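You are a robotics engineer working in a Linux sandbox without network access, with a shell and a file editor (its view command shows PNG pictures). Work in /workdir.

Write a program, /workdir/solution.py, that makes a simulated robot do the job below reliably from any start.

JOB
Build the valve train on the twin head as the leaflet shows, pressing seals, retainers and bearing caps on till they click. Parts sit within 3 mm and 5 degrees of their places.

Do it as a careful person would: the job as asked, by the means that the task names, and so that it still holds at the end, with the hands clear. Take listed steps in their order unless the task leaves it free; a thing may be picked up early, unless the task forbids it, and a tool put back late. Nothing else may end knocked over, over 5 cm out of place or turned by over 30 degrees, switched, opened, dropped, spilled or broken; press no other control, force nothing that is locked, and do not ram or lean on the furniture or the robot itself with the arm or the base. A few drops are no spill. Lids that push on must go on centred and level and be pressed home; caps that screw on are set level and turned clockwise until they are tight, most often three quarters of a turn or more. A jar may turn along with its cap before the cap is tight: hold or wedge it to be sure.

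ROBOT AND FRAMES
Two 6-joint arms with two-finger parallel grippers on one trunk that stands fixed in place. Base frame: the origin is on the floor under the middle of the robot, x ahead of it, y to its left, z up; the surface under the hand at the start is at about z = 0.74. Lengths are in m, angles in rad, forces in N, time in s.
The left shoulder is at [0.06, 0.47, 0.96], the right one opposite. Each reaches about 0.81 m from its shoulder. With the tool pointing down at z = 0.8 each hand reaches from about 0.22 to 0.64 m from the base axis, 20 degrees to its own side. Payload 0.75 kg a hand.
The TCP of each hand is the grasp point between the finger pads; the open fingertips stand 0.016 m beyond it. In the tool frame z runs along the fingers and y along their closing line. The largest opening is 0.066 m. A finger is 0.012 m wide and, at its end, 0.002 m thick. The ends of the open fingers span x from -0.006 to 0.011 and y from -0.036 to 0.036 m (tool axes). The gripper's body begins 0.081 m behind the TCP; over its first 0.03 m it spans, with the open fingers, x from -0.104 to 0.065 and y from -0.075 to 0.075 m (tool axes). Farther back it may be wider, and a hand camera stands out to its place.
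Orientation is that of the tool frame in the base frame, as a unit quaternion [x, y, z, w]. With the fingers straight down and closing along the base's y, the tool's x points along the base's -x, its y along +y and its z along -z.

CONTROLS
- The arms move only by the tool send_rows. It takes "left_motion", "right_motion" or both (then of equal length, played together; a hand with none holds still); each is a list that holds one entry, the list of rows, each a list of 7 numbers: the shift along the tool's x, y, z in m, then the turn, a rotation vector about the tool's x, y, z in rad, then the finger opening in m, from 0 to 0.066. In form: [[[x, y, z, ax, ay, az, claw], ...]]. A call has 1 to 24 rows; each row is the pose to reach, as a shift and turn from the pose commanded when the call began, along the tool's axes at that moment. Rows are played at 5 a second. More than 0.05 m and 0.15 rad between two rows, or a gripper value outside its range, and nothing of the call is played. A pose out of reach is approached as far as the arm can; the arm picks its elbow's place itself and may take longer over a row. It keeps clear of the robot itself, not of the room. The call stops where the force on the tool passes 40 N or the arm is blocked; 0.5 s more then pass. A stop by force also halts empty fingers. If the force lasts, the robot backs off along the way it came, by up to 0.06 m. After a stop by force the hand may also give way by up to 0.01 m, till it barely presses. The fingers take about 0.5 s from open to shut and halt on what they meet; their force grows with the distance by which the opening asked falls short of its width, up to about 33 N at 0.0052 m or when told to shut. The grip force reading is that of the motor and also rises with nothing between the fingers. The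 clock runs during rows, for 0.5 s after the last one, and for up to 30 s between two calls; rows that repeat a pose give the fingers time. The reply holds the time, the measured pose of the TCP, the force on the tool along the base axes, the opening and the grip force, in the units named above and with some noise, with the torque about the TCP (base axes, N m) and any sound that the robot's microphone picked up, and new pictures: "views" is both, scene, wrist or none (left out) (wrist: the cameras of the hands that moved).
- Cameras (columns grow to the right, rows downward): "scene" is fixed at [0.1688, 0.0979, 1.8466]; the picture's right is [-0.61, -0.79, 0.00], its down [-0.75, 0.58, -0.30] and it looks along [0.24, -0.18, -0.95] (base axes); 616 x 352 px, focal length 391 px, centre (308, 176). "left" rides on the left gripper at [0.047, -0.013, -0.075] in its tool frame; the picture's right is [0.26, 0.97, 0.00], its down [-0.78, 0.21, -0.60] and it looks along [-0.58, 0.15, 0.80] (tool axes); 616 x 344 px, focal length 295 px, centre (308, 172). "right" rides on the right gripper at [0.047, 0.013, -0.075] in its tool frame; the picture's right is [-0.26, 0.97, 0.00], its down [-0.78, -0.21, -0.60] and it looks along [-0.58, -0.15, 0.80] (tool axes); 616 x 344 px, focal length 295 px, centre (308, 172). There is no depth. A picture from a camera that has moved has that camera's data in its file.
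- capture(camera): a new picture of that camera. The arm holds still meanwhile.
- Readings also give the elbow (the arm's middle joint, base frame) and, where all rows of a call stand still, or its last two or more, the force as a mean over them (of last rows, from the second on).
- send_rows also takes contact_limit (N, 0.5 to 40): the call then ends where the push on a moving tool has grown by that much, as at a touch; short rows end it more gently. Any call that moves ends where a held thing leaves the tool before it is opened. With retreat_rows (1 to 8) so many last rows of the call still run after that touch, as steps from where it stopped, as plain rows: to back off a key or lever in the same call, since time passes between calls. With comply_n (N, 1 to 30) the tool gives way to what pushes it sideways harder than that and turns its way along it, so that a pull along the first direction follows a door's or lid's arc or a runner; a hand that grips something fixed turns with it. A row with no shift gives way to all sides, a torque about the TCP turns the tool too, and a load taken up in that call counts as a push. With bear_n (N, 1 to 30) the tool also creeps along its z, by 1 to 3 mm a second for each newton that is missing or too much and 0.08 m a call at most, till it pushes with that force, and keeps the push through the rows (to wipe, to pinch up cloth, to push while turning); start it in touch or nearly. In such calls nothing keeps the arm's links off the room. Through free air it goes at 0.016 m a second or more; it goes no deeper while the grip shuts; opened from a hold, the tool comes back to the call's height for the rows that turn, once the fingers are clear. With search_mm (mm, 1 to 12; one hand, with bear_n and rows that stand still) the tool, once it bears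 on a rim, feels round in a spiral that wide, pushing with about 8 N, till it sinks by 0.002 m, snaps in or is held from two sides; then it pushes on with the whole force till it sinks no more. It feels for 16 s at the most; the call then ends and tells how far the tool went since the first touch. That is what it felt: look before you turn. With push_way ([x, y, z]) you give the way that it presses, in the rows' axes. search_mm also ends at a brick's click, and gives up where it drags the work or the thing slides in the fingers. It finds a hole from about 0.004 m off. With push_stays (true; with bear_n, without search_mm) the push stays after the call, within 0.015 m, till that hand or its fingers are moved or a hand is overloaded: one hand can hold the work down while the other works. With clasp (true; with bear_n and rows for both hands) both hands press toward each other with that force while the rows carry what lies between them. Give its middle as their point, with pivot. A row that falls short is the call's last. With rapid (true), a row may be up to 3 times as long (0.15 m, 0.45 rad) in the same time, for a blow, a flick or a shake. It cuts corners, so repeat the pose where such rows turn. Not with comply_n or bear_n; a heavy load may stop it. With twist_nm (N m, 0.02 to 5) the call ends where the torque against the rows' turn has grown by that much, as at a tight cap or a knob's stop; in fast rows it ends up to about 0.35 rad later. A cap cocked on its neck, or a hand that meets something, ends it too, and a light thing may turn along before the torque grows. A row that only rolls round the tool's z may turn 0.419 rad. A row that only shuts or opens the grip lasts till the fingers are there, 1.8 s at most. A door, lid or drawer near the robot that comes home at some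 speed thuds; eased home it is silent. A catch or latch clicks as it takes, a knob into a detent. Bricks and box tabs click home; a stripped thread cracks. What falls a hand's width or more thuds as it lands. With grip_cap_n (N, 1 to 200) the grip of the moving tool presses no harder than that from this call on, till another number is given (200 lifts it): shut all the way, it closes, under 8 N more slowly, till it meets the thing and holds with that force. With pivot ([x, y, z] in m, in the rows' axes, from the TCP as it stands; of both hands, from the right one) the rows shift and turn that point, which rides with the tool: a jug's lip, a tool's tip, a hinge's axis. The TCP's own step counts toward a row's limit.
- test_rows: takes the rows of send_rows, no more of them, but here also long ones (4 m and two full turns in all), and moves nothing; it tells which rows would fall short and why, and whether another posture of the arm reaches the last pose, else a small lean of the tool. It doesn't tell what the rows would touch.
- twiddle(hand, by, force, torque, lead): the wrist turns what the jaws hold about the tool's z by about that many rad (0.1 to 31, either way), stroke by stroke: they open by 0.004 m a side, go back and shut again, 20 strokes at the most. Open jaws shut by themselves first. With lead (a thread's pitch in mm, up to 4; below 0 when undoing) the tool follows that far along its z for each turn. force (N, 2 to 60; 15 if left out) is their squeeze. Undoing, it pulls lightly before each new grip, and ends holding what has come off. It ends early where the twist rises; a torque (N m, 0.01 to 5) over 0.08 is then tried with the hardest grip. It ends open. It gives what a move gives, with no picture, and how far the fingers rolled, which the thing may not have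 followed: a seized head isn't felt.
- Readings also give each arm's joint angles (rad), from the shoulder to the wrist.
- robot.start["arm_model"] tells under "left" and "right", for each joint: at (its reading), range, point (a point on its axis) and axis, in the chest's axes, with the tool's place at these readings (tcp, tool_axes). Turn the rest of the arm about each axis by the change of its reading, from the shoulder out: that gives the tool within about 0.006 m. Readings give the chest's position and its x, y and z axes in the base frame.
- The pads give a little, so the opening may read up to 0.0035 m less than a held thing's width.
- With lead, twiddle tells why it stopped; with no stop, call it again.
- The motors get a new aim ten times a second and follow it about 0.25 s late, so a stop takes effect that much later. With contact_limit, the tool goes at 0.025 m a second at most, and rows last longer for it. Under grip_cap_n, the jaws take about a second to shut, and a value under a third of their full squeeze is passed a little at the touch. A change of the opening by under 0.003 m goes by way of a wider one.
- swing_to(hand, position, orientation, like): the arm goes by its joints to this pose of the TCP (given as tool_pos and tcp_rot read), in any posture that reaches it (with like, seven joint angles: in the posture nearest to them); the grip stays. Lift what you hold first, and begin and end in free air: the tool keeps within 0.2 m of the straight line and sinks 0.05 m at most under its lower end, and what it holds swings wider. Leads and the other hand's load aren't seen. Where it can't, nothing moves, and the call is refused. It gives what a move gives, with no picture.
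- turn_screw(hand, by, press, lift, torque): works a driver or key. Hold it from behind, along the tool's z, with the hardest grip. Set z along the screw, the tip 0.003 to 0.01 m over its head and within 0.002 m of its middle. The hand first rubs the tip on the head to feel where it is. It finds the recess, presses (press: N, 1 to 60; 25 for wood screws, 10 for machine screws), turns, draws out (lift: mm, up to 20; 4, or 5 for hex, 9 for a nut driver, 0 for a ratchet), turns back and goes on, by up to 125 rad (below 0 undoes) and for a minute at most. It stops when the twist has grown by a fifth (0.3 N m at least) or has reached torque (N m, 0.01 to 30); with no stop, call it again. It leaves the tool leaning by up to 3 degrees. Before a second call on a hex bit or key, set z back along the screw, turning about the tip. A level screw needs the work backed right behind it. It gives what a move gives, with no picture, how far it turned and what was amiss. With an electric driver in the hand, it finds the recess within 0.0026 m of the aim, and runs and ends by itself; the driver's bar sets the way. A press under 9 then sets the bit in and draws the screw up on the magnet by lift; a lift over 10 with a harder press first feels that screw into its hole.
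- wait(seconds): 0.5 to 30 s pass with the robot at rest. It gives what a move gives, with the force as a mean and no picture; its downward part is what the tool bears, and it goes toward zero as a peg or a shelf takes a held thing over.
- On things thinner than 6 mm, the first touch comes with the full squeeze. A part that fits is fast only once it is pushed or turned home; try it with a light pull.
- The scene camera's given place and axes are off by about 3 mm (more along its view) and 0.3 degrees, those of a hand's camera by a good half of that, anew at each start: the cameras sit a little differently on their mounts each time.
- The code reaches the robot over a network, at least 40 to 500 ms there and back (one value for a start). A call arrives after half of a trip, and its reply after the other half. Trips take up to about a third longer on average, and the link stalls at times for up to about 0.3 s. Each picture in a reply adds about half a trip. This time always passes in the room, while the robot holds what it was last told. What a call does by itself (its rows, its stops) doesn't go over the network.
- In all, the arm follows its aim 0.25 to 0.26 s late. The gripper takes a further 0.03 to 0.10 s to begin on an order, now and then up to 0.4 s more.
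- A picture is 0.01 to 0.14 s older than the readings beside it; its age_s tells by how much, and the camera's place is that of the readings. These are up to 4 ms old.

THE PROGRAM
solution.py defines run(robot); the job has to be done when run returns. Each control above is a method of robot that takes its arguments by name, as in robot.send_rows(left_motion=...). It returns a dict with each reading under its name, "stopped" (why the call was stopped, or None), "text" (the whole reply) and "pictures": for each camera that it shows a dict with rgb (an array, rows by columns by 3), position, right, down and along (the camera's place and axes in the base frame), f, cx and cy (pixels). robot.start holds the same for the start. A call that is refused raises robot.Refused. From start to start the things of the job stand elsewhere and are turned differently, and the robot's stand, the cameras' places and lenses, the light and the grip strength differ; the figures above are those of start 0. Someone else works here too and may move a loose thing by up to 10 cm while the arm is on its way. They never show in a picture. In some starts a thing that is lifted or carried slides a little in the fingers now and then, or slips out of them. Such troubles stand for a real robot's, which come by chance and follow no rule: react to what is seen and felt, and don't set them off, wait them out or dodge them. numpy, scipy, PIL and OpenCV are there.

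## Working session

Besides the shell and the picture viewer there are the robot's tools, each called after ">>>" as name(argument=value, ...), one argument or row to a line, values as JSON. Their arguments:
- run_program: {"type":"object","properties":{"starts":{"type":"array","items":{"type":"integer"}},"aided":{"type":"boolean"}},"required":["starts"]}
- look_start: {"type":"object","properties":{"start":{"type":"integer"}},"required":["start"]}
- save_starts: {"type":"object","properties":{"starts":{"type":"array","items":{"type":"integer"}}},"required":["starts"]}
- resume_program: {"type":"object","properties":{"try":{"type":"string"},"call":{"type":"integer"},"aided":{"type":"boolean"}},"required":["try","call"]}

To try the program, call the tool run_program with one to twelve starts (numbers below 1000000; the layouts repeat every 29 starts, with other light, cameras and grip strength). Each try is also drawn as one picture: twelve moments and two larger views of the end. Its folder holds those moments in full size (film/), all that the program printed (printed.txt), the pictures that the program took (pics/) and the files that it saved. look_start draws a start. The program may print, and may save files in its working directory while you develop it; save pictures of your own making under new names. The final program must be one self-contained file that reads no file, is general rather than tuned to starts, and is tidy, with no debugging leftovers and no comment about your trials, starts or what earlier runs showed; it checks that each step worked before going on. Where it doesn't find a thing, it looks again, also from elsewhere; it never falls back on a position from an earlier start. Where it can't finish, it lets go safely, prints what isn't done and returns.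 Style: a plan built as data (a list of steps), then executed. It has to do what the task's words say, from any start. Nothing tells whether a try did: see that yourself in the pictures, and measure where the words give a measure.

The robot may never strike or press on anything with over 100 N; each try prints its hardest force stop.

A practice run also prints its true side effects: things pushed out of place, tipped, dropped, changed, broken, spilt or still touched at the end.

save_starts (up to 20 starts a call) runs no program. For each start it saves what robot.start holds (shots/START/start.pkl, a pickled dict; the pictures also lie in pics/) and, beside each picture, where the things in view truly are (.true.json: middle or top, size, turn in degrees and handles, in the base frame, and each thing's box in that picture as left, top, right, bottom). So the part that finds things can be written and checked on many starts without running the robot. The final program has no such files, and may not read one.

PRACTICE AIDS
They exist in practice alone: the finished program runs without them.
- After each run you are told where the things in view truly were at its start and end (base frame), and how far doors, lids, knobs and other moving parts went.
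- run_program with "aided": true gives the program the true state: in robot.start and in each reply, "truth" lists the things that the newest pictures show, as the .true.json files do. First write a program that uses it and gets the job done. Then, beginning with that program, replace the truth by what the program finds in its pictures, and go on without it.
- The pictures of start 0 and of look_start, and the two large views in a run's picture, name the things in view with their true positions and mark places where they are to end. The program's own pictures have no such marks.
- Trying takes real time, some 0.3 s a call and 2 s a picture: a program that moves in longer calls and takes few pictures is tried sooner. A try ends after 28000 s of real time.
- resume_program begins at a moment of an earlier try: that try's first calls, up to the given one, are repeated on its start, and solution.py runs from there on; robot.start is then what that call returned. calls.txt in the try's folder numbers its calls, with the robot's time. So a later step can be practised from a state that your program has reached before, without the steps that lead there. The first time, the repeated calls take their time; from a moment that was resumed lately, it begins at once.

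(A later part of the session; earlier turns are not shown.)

```bash
cd /workdir; cat src/e_space.py src/f_head.py src/g_world.py
```

```text
# ---------------------------------------------------------------- room for the hand, and ways to grip

PAD = np.array([3.5 * MM, 0, TIP - 4 * MM])


def finger_points():
    """Points on a finger's skin, y counted outward from its half of the opening."""
    points = []
    for back in (0, 3, 6, 10, 14, 19, 25, 32, 40, 50, 62, 74):
        far, near = -1.4 - 0.36 * back, 8.35 + 0.2 * back + min(max(back - 45, 0) * 0.6, 9)
        inner, outer = 0.1 * back, min(2 + 0.44 * back, 30)
        points += [(x, y, 16.3 - back) for x in np.linspace(far, near, 3 + back // 20) for y in (inner, outer)]
    return np.array(points)


FINGER = finger_points()
# The gripper's body, camera and wrist as balls: x, y, z and radius in the tool frame.
BODY = MM * np.array([(0, y, -96, 22) for y in (-56, -28, 0, 28, 56)] + [(54, y, -88, 15) for y in (-13, 13)]
                     + [(32, 0, -100, 18), (-45, 0, -114, 25), (-84, 0, -122, 27), (0, 0, -135, 38), (0, 0, -185, 40)])
NO_WAY = math.inf


def both_fingers(gap):
    return np.vstack([on_finger(FINGER, side, gap) for side in (1, -1)]) * MM


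def clearance(points, radii, bodies):
    """The least room between the bodies and each set of balls (sets, balls, 3)."""
    flat = points.reshape(-1, 3)
    room = np.full(len(flat), 0.06)
    radii = np.broadcast_to(radii, points.shape[:2]).ravel()
    for shape, pose in bodies:
        local, (low, high) = pose.inv(flat), shape.bounds
        near = np.maximum(low - local, local - high).max(1) < radii + 0.03
        if near.any():
            room[near] = np.minimum(room[near], shape.distance(local[near]) - radii[near])
    return room.reshape(points.shape[:2]).min(1)


def body_room(tools, bodies):
    balls = np.array([tool(BODY[:, :3]) for tool in tools])
    return np.minimum(clearance(balls, BODY[:, 3], bodies), (balls[..., 2] - BODY[:, 3]).min(1) - TABLE - 3 * MM)


def finger_room(tools, gap, bodies):
    fingers = both_fingers(gap)
    points = np.array([tool(fingers) for tool in tools])
    return np.minimum(clearance(points, 0, bodies), 3 * (points[..., 2].min(1) - TABLE) + 10 * MM)


def crowding(room, least, ample):
    """A cost that is nothing with ample room and endless with less than the least."""
    return np.where(room < least, NO_WAY, 3 * np.clip((ample - room) / (ample - least), 0, 1) ** 2)


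def strain(arm, tool):
    """How awkward a pose is for the arm."""
    q = arm.joints_for(tool)
    if (q < LOWEST).any() or (q > HIGHEST).any():
        return NO_WAY
    excess = np.array([(0.85 - q[2]) / 0.3, (0.6 - q[4]) / 0.3, (q[2] - 2.4) / 0.3, (q[4] - 1.85) / 0.25,
                       (abs(q[3]) - 1) / 0.8, (abs(q[5]) - 2.2) / 0.6])
    return (np.maximum(excess, 0) ** 2).sum() + 0.3 * abs(q[3]) + 0.15 * abs(q[5])


def reach_costs(arm, tools, gap, bodies, rise=0.05):
    """What it costs to have the tool at each pose, and to come down to it from so far above."""
    costs = np.array([strain(arm, tool) for tool in tools])
    usable = [i for i in np.flatnonzero(costs < NO_WAY) if strain(arm, tools[i].shifted(rise * EZ)) < NO_WAY]
    result = np.full(len(tools), NO_WAY)
    if usable:
        chosen = [tools[i] for i in usable]
        result[usable] = (costs[usable] + crowding(finger_room(chosen, gap, bodies), 1 * MM, 7 * MM)
                          + crowding(body_room(chosen, bodies), 4 * MM, 20 * MM))
    return result


class Grip:
    """How a part is held: the fingers lean by tilt toward an azimuth of the part's frame."""

    def __init__(self, kind, azimuth, tilt):
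        self.kind, self.azimuth, self.tilt = kind, azimuth, tilt
        self.width = kind.width(azimuth)
        self.tool = Pose(kind.hold, leaning(azimuth, tilt)) @ Pose(-PAD)

    @property
    def opening(self):
        return min(self.width + 14 * MM, OPEN)

    @property
    def parting(self):
        return min(self.width + 6 * MM, OPEN)


class Move:
    """One carry of a part by one arm, to a seat or (seat None) to a spot on the table."""

    def __init__(self, cost=NO_WAY, arm=None, part=None, grip=None, source=None, target=None, seat=None):
        self.cost, self.arm, self.part, self.grip = cost, arm, part, grip
        self.source, self.target, self.seat = source, target, seat


def by_cost(moves):
    return min(moves, key=lambda move: move.cost, default=Move())


def resting(kind, x, y, heading, lean=0.0, floor=TABLE):
    """The pose of a part with its middle over (x, y) that just touches the floor."""
    r = about_z(heading) @ about_y(lean)
    half = kind.size / 2
    return Pose(np.array([x, y, floor + abs(r[2, 2]) * half[2] + math.sin(abs(lean)) * half[0]]) - r @ kind.middle, r)


class Planner:
    """Chooses arms, grips and stops on the table for the world as it stands."""

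    TILTS = np.array([4, 13, 22, 30, 37, 43, 48]) * DEG
    HEADINGS = np.arange(16) * math.pi / 8

    def __init__(self, arms, world):
        self.arms, self.world = arms, world
        self.known = {}

    def cheapest(self, arm, poses, grip, gap, bodies):
        if norm((poses[0].p - SHOULDERS[arm.hand])[:2]) > 0.78:
            return NO_WAY, None
        costs = reach_costs(arm, [over_table(pose @ grip.tool) for pose in poses], gap, bodies)
        return costs.min(), poses[costs.argmin()]

    def grips(self, part):
        """The grips that suit the way a part lies, each with the poses of the part that it may start from."""
        kind = part.kind
        if part.lean < 55 * DEG:
            poses = [part.pose @ level(0, 0, 0, spin) for spin in kind.spins]
            sides = (0,) if kind.round else [a * DEG for a in kind.widths if a < 180 or len(kind.spins) == 1]
            return [(Grip(kind, side, tilt), poses) for side in sides for tilt in self.TILTS]
        axis = part.pose.r[:, 2]
        heading = math.atan2(axis[1], axis[0])
        if part.lean > 150 * DEG:
            poses = [part.pose @ level(0, 0, 0, spin) for spin in kind.spins]
            return [(Grip(kind, 0, math.pi + tilt * DEG), poses) for tilt in (-40, -32, 35, 45)]
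        ways = [(side, Pose(part.pose.p, about_z(heading + (side < 0) * math.pi) @ about_y(side * part.lean)))
                for side in (1, -1)]
        return [(Grip(kind, 0, side * part.lean + tilt * DEG), [pose])
                for side, pose in ways for tilt in (-42, -35, -27, -12, 4, 18, 32, 40, 47)]

    def pickups(self, part, original=None):
        bodies = self.world.bodies(without=original or part)
        moves = []
        for arm, (grip, poses) in itertools.product(self.arms, self.grips(part)):
            if body_room([Pose((0, 0, 2)) @ grip.tool], [(part.kind.shape, Pose((0, 0, 2)))])[0] > 5 * MM:
                cost, source = self.cheapest(arm, poses, grip, grip.opening, bodies)
                if cost < NO_WAY:
                    moves.append(Move(cost + abs(source.r[2, 1]) * 4, arm, part, grip, source))
        return moves

    def seating(self, pickup, seat):
        arm, grip = pickup.arm, pickup.grip
        if not 0 <= grip.tilt <= self.TILTS[-1] or grip.azimuth % math.pi:
            return Move()
        key = (arm, seat, grip.azimuth, grip.tilt)
            poses = [self.world.head @ seat @ level(0, 0, grip.kind.drop, spin) for spin in grip.kind.spins]
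            self.known[key] = self.cheapest(arm, poses, grip, grip.parting, self.world.bodies(without=pickup.part))
        cost, target = self.known[key]
        cost += pickup.cost + (grip.tilt / (22 * DEG)) ** 2
        return Move(cost, arm, pickup.part, grip, pickup.source, target, seat)

    def onward(self, part, original, seats):
        """What it would still cost to seat a part from where it is to be put down."""
        pickups = self.pickups(part, original)
        if part.lean < 55 * DEG:
            return by_cost(self.seating(pickup, seat) for pickup in pickups for seat in seats).cost
        return 20 + min((p.cost for p in pickups if abs(wrap(p.grip.tilt)) < 56 * DEG), default=NO_WAY)

    def setdowns(self, pickup):
        """The leans at which a part so held can be let go, each with the lean at which it then comes to rest."""
        tilt = pickup.grip.tilt
        if abs(wrap(tilt)) < 66 * DEG:
            return [(wrap(tilt) - np.clip(wrap(tilt), -40 * DEG, 47 * DEG), 0)]
        rest = math.copysign(math.pi / 2, wrap(tilt))
        return [(wrap(tilt) - np.clip(wrap(tilt) - rest, -40 * DEG, 47 * DEG), rest)]

    def staging(self, part, seats):
        """The best carry to a free spot on the table from which the part is nearer to being seated."""
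        kind, best = part.kind, Move()
        bodies = self.world.bodies(without=part)
        pickups = sorted(self.pickups(part), key=lambda move: move.cost + abs(wrap(move.grip.tilt)))[:5]
        spots, onward = self.world.free_spots(part), {}
        for pickup, (x, y, headings) in itertools.product(pickups, spots):
            for lean, rest in self.setdowns(pickup):
                poses = [resting(kind, x, y, heading, lean) for heading in headings]
                tools = [over_table(pose @ pickup.grip.tool) for pose in poses]
                costs = pickup.cost + reach_costs(pickup.arm, tools, pickup.grip.opening, bodies)
                costs += 20 * abs(lean - rest) + abs(wrap(pickup.grip.tilt - lean))
                for i in np.argsort(costs)[:1 if kind.round and not rest else 6]:
                    if costs[i] + (20 if rest else 0) < best.cost:
                        key = (x, y, rest, headings[i] if rest or not kind.round else 0)
                        if key not in onward:
                            onward[key] = self.onward(Part(kind, resting(kind, x, y, key[3], rest)), part, seats)
                        if costs[i] + onward[key] < best.cost:
                            best = Move(costs[i] + onward[key], pickup.arm, part, pickup.grip, pickup.source, poses[i])
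        return best

    def next_move(self, parts, seats):
        """Shares the parts out over the seats, and returns the easiest carry that this calls for."""
        detour = 9.0
        table = [[by_cost(self.seating(pickup, seat) for pickup in pickups) for seat in seats]
                 for pickups in map(self.pickups, parts)]
        costs = np.array([[min(move.cost, detour) + 3 * part.failures for move in row] for part, row in zip(parts, table)])
        for i, j in sorted(zip(*linear_sum_assignment(costs)), key=lambda pair: costs[pair]):
            move = table[i][j]
            if move.cost >= detour:
                staged = self.staging(parts[i], [seats[j]])
                move = staged if staged.cost + 3 < move.cost else move
            if move.cost < NO_WAY:
                return move
        return None


def over_table(tool, floor=TABLE):
    """The tool's pose, raised as far as its fingertips need to clear the floor."""
    lowest = min(tool(np.array([FAR_TIP, NEAR_TIP]) * MM)[:, 2])
    return tool.shifted(max(floor + 1 * MM - lowest, 0) * EZ)


# ---------------------------------------------------------------- finding the head, and how the arms err

def blobs(mask, least, most):
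    count, labels, stats, centres = cv2.connectedComponentsWithStats(mask.astype(np.uint8))
    return [(centres[i], stats[i, 4]) for i in range(1, count) if least <= stats[i, 4] <= most]


def find_head(view):
    """Fits the head to a picture, starting from each pair of brass valve guides in it."""
    yellow = (view.painted(brass, 0) > 0.4) & (view.covered == 0)
    height, pitch = 70 * MM, (STEMS[1] - STEMS[0]) * MM
    guides = [view.at_height(centre, TABLE + height) for centre, _ in blobs(yellow, 3, 500)]
    guides = [guide for guide in guides if 0.25 < guide[0] < 0.68 and abs(guide[1]) < 0.45]
    best, tried = Fit(Pose()), []
    for a, b in itertools.permutations(guides, 2):
        stretch = norm(b - a) / pitch
        if abs(stretch - 1) > 0.18 or b[1] > a[1] - pitch / 2:
            continue
        for offset in (-pitch, 0, pitch):
            middle = (a + b) / 2 + unit(b - a) * offset
            if all(norm(middle - other) > 15 * MM for other in tried):
                tried.append(middle)
                middle = view.pose.p + (middle - view.pose.p) / stretch
                guess = Pose(middle - height * EZ, about_z(math.atan2(b[1] - a[1], b[0] - a[0])))
                fit = fit_edges([view], [(HEAD, Pose())], guess, spread(15, 4), (10, 7, 5, 3, 2))
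                best = max(best, fit, key=lambda f: f.share)
    return best


class Sighting:
    """The head's pose in the tool's frame, as fitted at one posture."""

    def __init__(self, view, fit):
        self.arm, self.q = view.arm, view.q
        self.head = (view.pose @ view.arm.mount.inv).inv @ fit.pose
        self.pivot = Pose((0, 0, 80 * MM))
        shift = np.eye(6)
        shift[:3, 3:] = -np.cross(np.eye(3), fit.pose.r @ self.pivot.p)
        doubt = 4 * shift @ np.linalg.inv(fit.weight + spread(30, 8)) @ shift.T + np.linalg.inv(spread(0.5, 0.2))
        self.scale = np.linalg.cholesky(np.linalg.inv(doubt)).T

    def miss(self, errors, head):
        seen = true_pose(self.arm.hand, self.q, errors) @ self.head
        return self.scale @ (seen @ self.pivot).step_from(head @ self.pivot)


def calibrate(arms, sightings):
    """Sets the arms' errors so that all sightings agree on one level head, and returns that head."""
    count = len(ERROR_SPREAD)

    def unpack(x):
        head = level(x[0] * MM, x[1] * MM, TABLE, x[2] * DEG)
        return head, {arm: x[3 + i * count:][:count] * ERROR_SPREAD for i, arm in enumerate(arms)}

    def misses(x):
        head, errors = unpack(x)
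        return np.array([s.miss(errors[s.arm], head) for s in sightings])

    seen = [s.arm.pose_at(s.q) @ s.head for s in sightings]
    seen = np.array([(*head.p[:2] / MM, head.yaw / DEG) for head in seen])
    x = np.concatenate([np.median(seen, 0)] + [arm.errors / ERROR_SPREAD for arm in arms])
    trust = np.full((len(sightings), 1), 0.3)
    for _ in range(5):
        x = least_squares(lambda x: np.r_[(trust * misses(x)).ravel(), x[3:]], x, method="lm", max_nfev=150).x
        trust = (1 + (misses(x) ** 2).sum(1, keepdims=True) / 25) ** -0.5
    head, errors = unpack(x)
    for arm in arms:
        arm.errors = errors[arm]
    return head


def labelled(head, views):
    """The head, turned round if the yellow label shows at its other end."""
    label = np.array([(x, y, 12) for x in range(63, 110, 5) for y in (-55, -52, -49)]) * MM

    def yellowness(pose):
        spots = [(view, view.project(pose(label))) for view in views if view.shows(pose(label)).all()]
        return max((view.sample(pixels, brass, 0).mean() for view, pixels in spots), default=0)

    return max([head, head @ level(0, 0, 0, math.pi)], key=yellowness)


# ---------------------------------------------------------------- what is known of the table

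def leaflet_shape():
    shape = Shape()
    for z in range(0, 270, 45):
        shape.box(0.3 * z, 200, -420, 420, z, z + 45)
    return shape


LEAFLET = leaflet_shape()


class World:
    def __init__(self):
        self.head = None
        self.parts = []
        self.seated = []
        self.fixtures = [(LEAFLET, level(0.70, -0.2, TABLE))]

    def assembly(self):
        """The head and what has been seated on it, in the head's frame."""
        return [(HEAD, Pose())] + [(kind.shape, seat) for kind, seat in self.seated]

    def fixed(self):
        return self.fixtures + [(shape, self.head @ seat) for shape, seat in self.assembly()]

    def bodies(self, without=None):
        return self.fixed() + [(part.kind.shape, part.pose) for part in self.parts if part is not without]

    def floor(self, x, y):
        """The height on which something would come to lie at these places."""
        height = np.full(np.shape(x), TABLE)
        for shape, pose in self.fixed():
            c, s = pose.r[:2, 0]
            u, v = c * (x - pose.p[0]) + s * (y - pose.p[1]), c * (y - pose.p[1]) - s * (x - pose.p[0])
            for low, high in shape.boxes if shape is not LEAFLET else ():
                inside = (u > low[0]) & (u < high[0]) & (v > low[1]) & (v < high[1])
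                height = np.where(inside, np.maximum(height, pose.p[2] + high[2]), height)
        return height

    def free_spots(self, part):
        """Some spots spread over the mat where the part has room, each with the headings that fit."""
        kind, bodies = part.kind, self.bodies(without=part)
        grid = np.array([(x, y) for x in np.arange(0.25, 0.6, 0.015) for y in np.arange(-0.45, 0.46, 0.015)])
        headings = Planner.HEADINGS
        along = np.linspace(-1, 1, 9) * max(kind.size[0] - kind.size[1], 0) / 2
        radius = max(kind.size[1], kind.size[2] * kind.round) / 2
        room = []
        for heading in headings[:8] if along.any() else headings[:1]:
            spine = grid[:, None] + along[:, None] * (math.cos(heading), math.sin(heading))
            points = np.concatenate([spine, np.full(spine.shape[:2] + (1,), TABLE + 3 * MM)], 2)
            room.append(np.minimum(clearance(points, radius, bodies), spine[..., 0].min(1) - radius - 0.21))
        room = np.resize(room, (len(headings), len(grid))).T
        merit = np.minimum(room.max(1), 0.03) - 0.02 * abs(grid[:, 1])
        merit[room.max(1) < 12 * MM] = -1
        spots = []
        while len(spots) < 9 and merit.max() > -1:
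            i = merit.argmax()
            spots.append((*grid[i], headings[room[i] >= 12 * MM]))
            merit[np.linalg.norm(grid - grid[i], axis=1) < 0.09] = -1
        return spots
```

```bash
cd /workdir; cat src/h_find.py src/i_job.py
```

```text
# ---------------------------------------------------------------- finding loose things

WHOLE_TABLE = ((0.16, -0.68), (0.76, 0.68))
OWN_COLOURS = (rubber, coil, black)


class Overview:
    """Views laid together as seen from above: a thing's colour, and the run of edges, at the height of its rim."""

    def __init__(self, looks, views, world, area, highest):
        self.looks, self.cell = looks, 2.4 * MM if looks.large else 1.4 * MM
        x, y = np.meshgrid(*(np.arange(low, high, self.cell) for low, high in zip(*area)), indexing="ij")
        floor = world.floor(x, y)
        self.free = floor <= highest
        self.points = np.dstack([x, y, np.where(self.free, floor, TABLE) + looks.rim + (looks is CAMSHAFT) * 23 * MM])
        sums = np.zeros(x.shape + (4,), np.float32)
        for view in views:
            coarse = self.points[2::5, 2::5]
            seen = view.shows(coarse, 0) & (np.linalg.norm(coarse - view.pose.p, axis=2) < 0.5)
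            seen[seen] = ~hidden(coarse[seen], view.pose.p, [(HEAD, world.head)], -2 * MM)
            if seen.sum() > 3:
                window = tuple(slice(5 * index.min(), 5 * index.max() + 5) for index in np.nonzero(seen))
                mask = np.pad(seen, (0, 1)).repeat(5, 0).repeat(5, 1)[:len(x), :x.shape[1]]
                sums[window] += self.evidence(view, self.points[window], mask[window])
        sums /= sums[..., 3:] + 0.01
        self.colour, self.edges = sums[..., 0], cv2.GaussianBlur(sums[..., 1:3], (0, 0), 1.0)

    def evidence(self, view, points, mask):
        """Weighted layers: colour, the two parts of the edges' doubled angle, and the weight itself."""
        pixels, distance = view.project(points), np.linalg.norm(points - view.pose.p, axis=2)
        scale = view.f / np.median(distance[mask])
        image = view.sample(pixels, self.looks.edges, scale).reshape(mask.shape + (-1,))
        gy, gx = (cv2.Scharr(image, cv2.CV_32F, dx, 1 - dx).reshape(image.shape) / 32 for dx in (1, 0))
        strength = (gx * gx + gy * gy).mean(2) + 9
        layers = [view.sample(pixels, self.looks.colour, scale), (gx * gx - gy * gy).mean(2) / strength,
                  (2 * gx * gy).mean(2) / strength, np.ones(mask.shape)]
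        return np.dstack(layers) * (mask * view.open_at(pixels) * (0.3 / distance) ** 4)[..., None]

    def outline_match(self, heading):
        """How well the edges follow the thing's rim if it stands at each cell."""
        points, tangents = self.looks.shape.outline(9 * EZ)
        keep = (abs(points[:, 2] - self.looks.rim) < 1.5 * MM + (self.looks is CAMSHAFT) * 6 * MM) & (abs(tangents[:, 2]) < 0.7)
        cells = np.rint(points[keep] @ about_z(heading).T / self.cell).astype(int)[:, :2]
        doubled = 2 * (np.arctan2(tangents[keep, 1], tangents[keep, 0]) + heading)
        half, match = abs(cells).max(), 0
        for layer, part in enumerate((np.cos(doubled), np.sin(doubled))):
            kernel = np.zeros((2 * half + 1,) * 2, np.float32)
            np.add.at(kernel, tuple((cells + half).T), -part / len(cells))
            match = match + cv2.filter2D(self.edges[..., layer], -1, kernel, borderType=cv2.BORDER_CONSTANT)
        return match

    def colour_match(self, heading):
        """How well the colour has the thing's pattern if it stands at each cell."""
        reach = self.looks.size[:2] / 2 + abs(self.looks.middle[:2]) + 6 * MM
        steps = np.arange(-int(norm(reach) / self.cell), int(norm(reach) / self.cell) + 1) * self.cell
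        points = np.dstack(np.meshgrid(steps, steps, -0.03, indexing="ij")) @ about_z(heading)
        near = (abs(points[..., :2]) < reach).all(2)
        own, other = (shape.front(points[near], 9 * EZ) for shape in self.looks.skin)
        kernel = np.zeros(near.shape, np.float32)
        kernel[near] = np.where(own > other, 1 / (own > other).sum(), -1 / (own <= other).sum())
        return cv2.filter2D(self.colour, -1, kernel, borderType=cv2.BORDER_CONSTANT)

    def peaks(self, response, least, count):
        response, found = response * self.free, []
        while len(found) < count and response.max() > least:
            i, j = np.unravel_index(response.argmax(), response.shape)
            found.append((i, j))
            cv2.circle(response, (int(j), int(i)), int(min(0.7 * self.looks.size[1], 0.03) / self.cell), -1, -1)
        return found

    def seeds(self, count):
        """The likeliest places of the thing, each with its heading."""
        looks = self.looks
        if looks.round:
            blur = looks.size[0] / 4 / self.cell
            colour = cv2.GaussianBlur(self.colour, (0, 0), blur)
            rims = [] if looks is SPRING else self.peaks(self.outline_match(0) * (0.15 + ramp(colour, 0, 0.4)), 0.1, count)
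            spots = self.peaks(colour - cv2.GaussianBlur(self.colour, (0, 0), 2.5 * blur), 0.07, count)
            return [(self.points[a], 0) for a in rims + [a for a in spots if all(math.dist(a, b) > 1.3 * blur for b in rims)]]
        best, headings = np.zeros(self.colour.shape), np.zeros(self.colour.shape)
        for heading in np.arange(0, 2 * math.pi / len(looks.spins), 3.5 * self.cell / looks.size.max()):
            match = self.outline_match(heading) + self.colour_match(heading)
            headings[match > best] = heading
            best = np.maximum(best, match)
        return [(self.points[cell], headings[cell]) for cell in self.peaks(best, 0.25, count)]


def corners_of(looks, steps=2):
    return np.array(list(itertools.product(*np.linspace(*looks.shape.bounds, steps).T)))


def likeness(looks, view, pose):
    """How well the view has the thing's colour where the pose puts it, and the shift that would suit better."""
    middle = pose(looks.middle)
    scale, outline = view.scale(middle), view.project(pose(corners_of(looks)))
    low, high = np.clip([outline.min(0) - 2 * MM * scale, outline.max(0) + 2 * MM * scale], 0, view.rgb.shape[1::-1])
    pixels = np.dstack(np.meshgrid(*np.linspace(low, high, 60 if looks.large else 26).T))
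    seen = view.sample(pixels, looks.colour, scale)
    shown = view.open_at(pixels)
    pixels, seen = pixels[shown], seen[shown]
    behind = pose.inv(view.pose.p + view.ray(pixels) * (view.f / scale + norm(looks.size)))
    own, other = (shape.front(behind, pose.inv(view.pose.p)) for shape in looks.skin)
    expected = own > other
    if expected.sum() < 4 or seen.sum() < 1:
        return 0.0, np.zeros(3)
    stray = seen[~expected].sum() if looks.colour in OWN_COLOURS else 0
    shift = np.diff(view.at_height([pixels[expected].mean(0), seen @ pixels / seen.sum()], middle[2]), axis=0)[0]
    return seen[expected].sum() / (expected.sum() + stray), shift


def fit_thing(looks, views, guess, prior, reaches, blockers=(), anchor=None, pivot=None):
    """Fits a thing's edges, turning it about its middle or another point of its own."""
    pivot = Pose(looks.middle if pivot is None else pivot)
    fit = fit_edges(views, [(looks.shape, pivot.inv)], guess @ pivot, prior, reaches, blockers, (anchor or guess) @ pivot,
                    looks.edges)
    fit.pose = fit.pose @ pivot.inv
    return fit


def reaches_for(view, pose, distance):
    """Ever narrower searches (px) for edges that may be so far off."""
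    first = np.clip(distance * view.scale(pose.p), 2, 14)
    return np.rint(np.geomspace(first, 2, 2 + int(first > 5) + int(first > 9))).astype(int)


def merit(view, looks, pose, blockers):
    """How much of a thing a view shows, and how finely."""
    points = pose(looks.middle + 0.8 * (corners_of(looks, 3) - looks.middle))
    shown = view.shows(points, 3)
    shown[shown] = ~hidden(points[shown], view.pose.p, blockers, -3 * MM)
    return shown.mean() ** 3 / norm(pose.p - view.pose.p) if shown.mean() > 0.45 else 0


def postures(looks, world, spot, heading):
    """Ways in which a thing may rest near a spot: its pose, how far (degrees) it may be tilted further, how usual it is."""
    x, y = spot[:2]
    floor = float(world.floor(x, y))
    if looks is CAMSHAFT:
        return [(Pose((x, y, TABLE + z * MM), about_z(heading + flip) @ about_y(lean * DEG)), 1, 1)
                for z, lean in ((30, 0), (16, -3)) for flip in (0, math.pi)]
    ways = [(resting(looks, x, y, heading, 0, floor), 0.7, 1)]
    if looks.large:
        return ways
    around = np.arange(16) * math.pi / 8
    floors = world.floor(x + 0.65 * looks.size[0] * np.cos(around), y + 0.65 * looks.size[0] * np.sin(around))
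    if np.ptp(floors) > 3 * MM and looks.round:
        downhill = np.angle(np.exp(1j * around[floors < floors.mean()]).sum())
        ways += [(resting(looks, x, y, downhill, lean * DEG, floors.min()), 6, 0.95) for lean in (18, 36)]
    usual = 1 if looks in (SEAL, SPRING) else 0.8
    headings = around[::2] if looks is SEAL else around[:8] if looks.round else (heading, heading + math.pi)
    ways += [(resting(looks, x, y, way, math.pi / 2, floor), 3, usual) for way in headings[::1 if usual == 1 else 2]]
    return ways + [(resting(looks, x, y, heading, math.pi, floor), 0.7, usual)] * (looks is not SPRING)


def try_posture(looks, views, pose, play, blockers):
    """Fits a posture to each view by itself, the best view last. Returns how well it fits, and the pose."""
    score = total = 0
    for view, weight in views[::-1]:
        fitted = pose
        for _ in range(2 * (looks.round and looks.colour in OWN_COLOURS)):
            fitted = fitted.shifted(np.clip(likeness(looks, view, fitted)[1], -5 * MM, 5 * MM))
        prior = spread(4, play, 3 if looks.large else 12, 0.8 + play / 5)
        fit = fit_thing(looks, [view], fitted, prior, reaches_for(view, pose, max(looks.size) ** 0.5 / 45), blockers)
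        score += weight * fit.share * likeness(looks, view, fit.pose)[0] ** 0.5 * min(fit.count / 12, 1)
        total += weight
    return score / total, fit.pose


def identify(looks, views, world, spot, heading, without=None):
    """The thing in its likeliest posture at a seed, with a score from 0 to 1."""
    ways = postures(looks, world, spot, heading)
    blockers = [body for body in world.bodies(without) if body[0].distance(body[1].inv(spot[None]))[0] < 0.08]
    views = sorted(((view, merit(view, looks, ways[0][0], blockers)) for view in views), key=lambda pair: -pair[1])
    views = [pair for pair in views[:2] if pair[1] > 0.4 * views[0][1]]
    if not views:
        return Part(looks, ways[0][0], 0)
    tried = []
    for pose, play, usual in ways:
        score, pose = try_posture(looks, views, pose, play, blockers)
        tried.append(Part(looks, pose, score * usual))
        if tried[0].score > 0.8:
            break
    best = max(tried, key=lambda part: part.score)
    if looks.round and 0.2 < best.score < 0.8:
        score, pose = try_posture(looks, views, best.pose, 12, blockers)
        best = max(best, Part(looks, pose, score * 0.8), key=lambda part: part.score)
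    return best


def collides(part, bodies):
    """Whether a part would stand in one of the bodies."""
    core = part.pose(part.kind.middle + 0.45 * (corners_of(part.kind, 3) - part.kind.middle))
    return any((shape.distance(pose.inv(core)) < -1.5 * MM).mean() > 0.15 for shape, pose in bodies)


def find(looks, views, world, count, area=WHOLE_TABLE, without=None, highest=TABLE + 8 * MM):
    """Up to so many things of one kind that the views show and the world doesn't know, the likeliest first."""
    seeds = Overview(looks, views, world, area, highest).seeds(2 * count + 4)
    found, bodies = [], world.bodies(without)
    for part in sorted((identify(looks, views, world, *seed, without) for seed in seeds), key=lambda part: -part.score):
        if part.score > 0.15 and not collides(part, bodies + [(looks.shape, other.pose) for other in found]):
            found.append(part)
    return found[:count]


# ---------------------------------------------------------------- doing it

# Places of the left tool (x, y, z, azimuth, tilt) from which its camera covers its half of the table.
SURVEY = ((0.50, 0.40, 1.04, 45, -25), (0.45, 0.40, 1.04, 0, -25), (0.25, 0.45, 0.98, -75, -25),
          (0.40, 0.25, 0.98, -75, 0), (0.50, 0.20, 0.98, -90, 0), (0.45, 0.20, 0.98, -120, -12),
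          (0.50, 0.20, 0.98, -135, -12))
PARKED = (0.38, 0.42, 0.99, -10, 0)


def mirrored(arm, x, y, z, azimuth, tilt):
    side = 1 if arm.hand == "left" else -1
    return Pose((x, side * y, z), leaning(side * azimuth * DEG, tilt * DEG))


def in_axes(weight, r):
    """A weight matrix given in the axes r, in base axes."""
    both = np.kron(np.eye(2), r)
    return both @ weight @ both.T


def coil_view(view, pose):
    """The view with springs as solid shapes: their blue, closed up between the coils."""
    _, green, blue = np.moveaxis(view.tone, 2, 0)
    blueness = np.clip((blue - green) / (blue + green + 20), 0.14, 0.27) * 600
    size = int(np.clip(9 * MM * view.f / view.depth(pose.p), 3, 31)) | 1
    solid = copy.copy(view)
    solid.slopes = slopes_of(cv2.morphologyEx(blueness, cv2.MORPH_CLOSE,
                                              cv2.getStructuringElement(cv2.MORPH_ELLIPSE, (size, size))))
    return solid


def fit_part(kind, views, guess, prior, reaches, blockers=(), anchor=None):
    """Fits a part, turning it about the point where it is held."""
    views = [coil_view(view, guess) for view in views] if kind is SPRING else views
    pivot = Pose(kind.hold)
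    fit = fit_edges(views, [(kind.shape, pivot.inv)], guess @ pivot, prior, reaches, blockers, (anchor or guess) @ pivot)
    fit.pose = fit.pose @ pivot.inv
    return fit


class Job:
    def __init__(self, robot):
        self.robot = robot
        self.arms = [Arm(robot, hand) for hand in HANDS]
        self.world = World()
        self.sightings = []

    def both_to(self, place, look=False):
        for arm in self.arms:
            arm.anchor()
        aims = {arm: arm.aims_for(arm.sweep(arm.q, arm.joints_for(mirrored(arm, *place)))) for arm in self.arms}
        return play_together(aims, 1, look)

    def survey(self):
        views = []
        for place in SURVEY:
            self.both_to(place, look=True)
            views += [arm.look() for arm in self.arms]
        for view in views:
            fit = find_head(view)
            if fit.share > 0.5 and fit.count > 150:
                self.sightings.append(Sighting(view, fit))
        self.world.head = calibrate(self.arms, self.sightings)
        for view in views:
            view.pose = view.arm.pose_at(view.q) @ view.arm.mount
        self.both_to(PARKED)
        return views

    def lifted(self, arm, q, height):
        """The posture q with the shoulder raised till the tool is at least that high."""
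        q = q.copy()
        for _ in range(3):
            pose = arm.pose_at(q)
            out = norm((pose.p - WRIST * pose.r[:, 2] - SHOULDERS[arm.hand])[:2])
            rise = np.clip((height - pose.p[2]) / max(out, 0.2), 0, 0.4)
            q[1] -= rise
            q[4] = min(q[4] + rise * math.cos(q[3]), HIGHEST[4])
        return q

    def travel(self, arm, goal, load=None, without=None, look=False):
        """Goes to the goal by the lowest way that clears everything. load: points of what is held."""
        bodies = self.world.bodies(without)
        end = arm.joints_for(goal)
        points = both_fingers(max(arm.claw, arm.gap))[::3]
        points = points if load is None else np.vstack([points, load])
        for height in np.r_[0, np.arange(0.84, 1.07, 0.035)]:
            corners = [arm.q, self.lifted(arm, arm.q, height), self.lifted(arm, end, height), end]
            path = [q for a, b in zip(corners, corners[1:]) if norm(b - a) > 1e-3 for q in arm.sweep(a, b)] or [end]
            fine = [arm.q] + [a + (b - a) * s for a, b in zip([arm.q] + path, path) for s in (0.34, 0.67, 1)]
            tools = [arm.pose_at(q) for q in fine]
            moved = np.array([tool(points) for tool in tools])
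            room = np.minimum(np.minimum(clearance(moved, 0, bodies), body_room(tools, bodies)),
                              moved[..., 2].min(1) - TABLE)
            away = [np.linalg.norm(moved[:, 0, :2] - moved[i, 0, :2], axis=1) for i in (0, -1)]
            needed = np.minimum(np.minimum(room[0] + away[0] / 4, room[-1] + away[1] / 4) - 3 * MM, 22 * MM)
            if (room >= needed).all():
                break
        return arm.run(path, rest=int(look), look=look)

    def make_way(self, arm):
        for other in self.arms:
            if other is not arm and norm(other.pose.p - mirrored(other, *PARKED).p) > 0.08:
                self.travel(other, mirrored(other, *PARKED))

    def refit(self, part, views, reaches):
        blockers = [body for body in self.world.bodies(without=part) if norm(body[1].p - part.pose.p) < 0.25]
        fit = fit_part(part.kind, views, part.pose, spread(6, 1, 4, 1.5), reaches, blockers, self.anchor)
        self.robot.note("refit", fit.share, fit.count, fit.pose.step_from(self.anchor) / U6)
        part.pose = fit.pose
        return fit

    def take(self, move):
        """Picks the part up. Returns its pose in the tool's frame, or None."""
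        arm, part, grip, kind = move.arm, move.part, move.grip, move.part.kind
        part.pose = self.anchor = move.source
        arm.claw = OPEN
        self.travel(arm, over_table(part.pose @ grip.tool).shifted(0.06 * EZ), look=True)
        views = [arm.look()]
        self.refit(part, views, (10, 6, 3, 2))
        arm.claw = grip.opening
        goal = over_table(part.pose @ grip.tool)
        arm.run(arm.straight(goal.shifted(5 * MM * EZ)), rest=1, look=True)
        views.append(arm.look())
        self.refit(part, views, (5, 3, 2))
        goal = over_table(part.pose @ grip.tool)
        self.robot.note("near", arm.miss(goal, PAD) / MM)
        arm.settle(goal, PAD, 1.2 * MM, 0.9 * MM, 3)
        self.robot.note("at", arm.miss(goal, PAD) / MM)
        before = arm.pose
        arm.grip(0)
        self.robot.note("shut", arm.gap / MM, arm.pose.step_from(before) / U6, arm.reply[arm.hand + "_grip_force"])
        if abs(arm.gap - grip.width + 2.5 * MM) > 3 * MM:
            return None
        held = arm.pose.inv @ part.pose
        across = held.r @ about_z(grip.azimuth) @ EY
        held = held.nudged(np.r_[0, -held(kind.hold)[1], 0, turn_of(turn_between(across, EY))], held(kind.hold))
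        arm.run(arm.straight(arm.pose.shifted(0.05 * EZ)))
        return held

    def check_hold(self, arm, kind, held, view, reaches):
        prior = in_axes(np.diag((np.array([1.5, 0.3, 1.5, 0.7, 3, 0.7]) * U6) ** -2.0), arm.pose.r)
        fit = fit_part(kind, [view], arm.pose @ held, prior, reaches)
        new = arm.pose.inv @ fit.pose
        self.robot.note("hold", fit.share, fit.count, (new @ Pose(kind.hold)).step_from(held @ Pose(kind.hold)) / U6)
        return new

    def sight_head(self, view, guess, carried, reaches):
        shapes = [(shape, seat) for shape, seat in self.world.assembly() if shape is not SPRING.shape]
        blockers = carried + [(SPRING.shape, guess @ seat) for kind, seat in self.world.seated if kind is SPRING]
        lift = Pose((0, 0, 0.09))
        fit = fit_edges([view], [(shape, lift.inv @ seat) for shape, seat in shapes], guess @ lift, spread(1.5, 0.4),
                        reaches, blockers)
        self.robot.note("head", fit.share, fit.count, fit.pose.step_from(guess @ lift) / U6)
        return fit.pose @ lift.inv

    def seat(self, move, held):
        arm, kind, grip = move.arm, move.part.kind, move.grip
        place = (self.world.head.inv @ move.target).shifted(-kind.drop * EZ)
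        head = self.world.head

        def goal(height):
            return (head @ place @ held.inv).shifted(height * EZ)

        corners = np.array(list(itertools.product(*np.linspace(*kind.shape.bounds, 3).T)))
        self.travel(arm, goal(kind.entry + 22 * MM), held(corners), move.part, look=True)
        geometric = held
        for height, reaches in ((3 * MM, (8, 5, 3, 2)), (None, (3, 2))):
            view = arm.look()
            held = self.check_hold(arm, kind, held, view, reaches)
            head = self.sight_head(view, head, [(kind.shape, arm.pose @ held)], reaches)
            if height:
                arm.run(arm.straight(goal(kind.entry + height)), rest=1, look=True)
        for i in range(5):
            miss = arm.miss(goal(kind.entry + 1.5 * MM), held.p)
            self.robot.note("align", miss / MM)
            if norm(miss[:2]) < 0.6 * MM:
                break
            arm.run([arm.joints_for(goal(kind.entry + 1.5 * MM))])
        state = lambda tag: self.robot.note(tag, -arm.miss(goal(0), held.p) / MM, np.array(arm.reply[arm.hand + "_wrist_force"]), arm.gap / MM)
        depth = max(kind.entry - 10 * MM, 0)
        arm.run(arm.straight(goal(depth), step=3 * MM))
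        state("in %.0f" % (depth / MM))
        down = (arm.pose.r.T @ -EZ).tolist()
        if -arm.miss(goal(depth), held.p)[2] > 4.5 * MM:
            arm.run([], rest=4, bear_n=8, search_mm=3, push_way=down)
            state("searched")
        if depth:
            arm.run(arm.straight(goal(kind.drop), step=8 * MM))
            state("down")
        if kind.click:
            arm.run([], rest=8, bear_n=kind.click, push_way=down, look=True)
            state("pressed")
        arm.grip(grip.parting)
        arm.run(arm.straight(arm.pose.shifted((kind.entry + 25 * MM) * EZ)))
        arm.grip(OPEN, look=True)
        self.world.parts.remove(move.part)
        self.world.seated.append((kind, move.seat))

    def set_down(self, move, held):
        arm, kind = move.arm, move.part.kind
        goal = over_table(move.target @ held.inv)
        corners = np.array(list(itertools.product(*np.linspace(*kind.shape.bounds, 3).T)))
        self.travel(arm, goal.shifted(0.045 * EZ), held(corners), move.part)
        arm.run(arm.straight(goal.shifted(5 * MM * EZ)))
        arm.run(arm.straight(goal.shifted(-1.5 * MM * EZ), step=3 * MM))
        self.robot.note("set", -arm.miss(goal, held.p) / MM)
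        p = (arm.pose @ held)(kind.middle)
        move.part.pose = resting(kind, p[0], p[1], (arm.pose @ held).yaw)
        arm.grip(move.grip.opening)
        arm.run(arm.straight(arm.pose.shifted(0.05 * EZ)))

    def install(self, kind):
        for _ in range(10):
            seats = [seat for seat in kind.seats if (kind, seat) not in self.world.seated]
            parts = [part for part in self.world.parts if part.kind is kind]
            if not seats or not parts:
                return
            move = Planner(self.arms, self.world).next_move(parts, seats)
            if move is None:
                self.robot.note("NO MOVE", kind.name)
                return
            self.robot.note("==", kind.name, move.arm.hand, "cost", move.cost, "tilt", move.grip.tilt / DEG, move.source.p * 100,
                            "to", move.seat.p / MM if move.seat else move.target.p * 100)
            self.make_way(move.arm)
            held = self.take(move)
            if held is None:
                move.arm.grip(OPEN)
                move.arm.run(move.arm.straight(move.arm.pose.shifted(0.05 * EZ)))
                self.world.parts.remove(move.part)
            elif move.seat:
                self.seat(move, held)
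            else:
                self.set_down(move, held)
```

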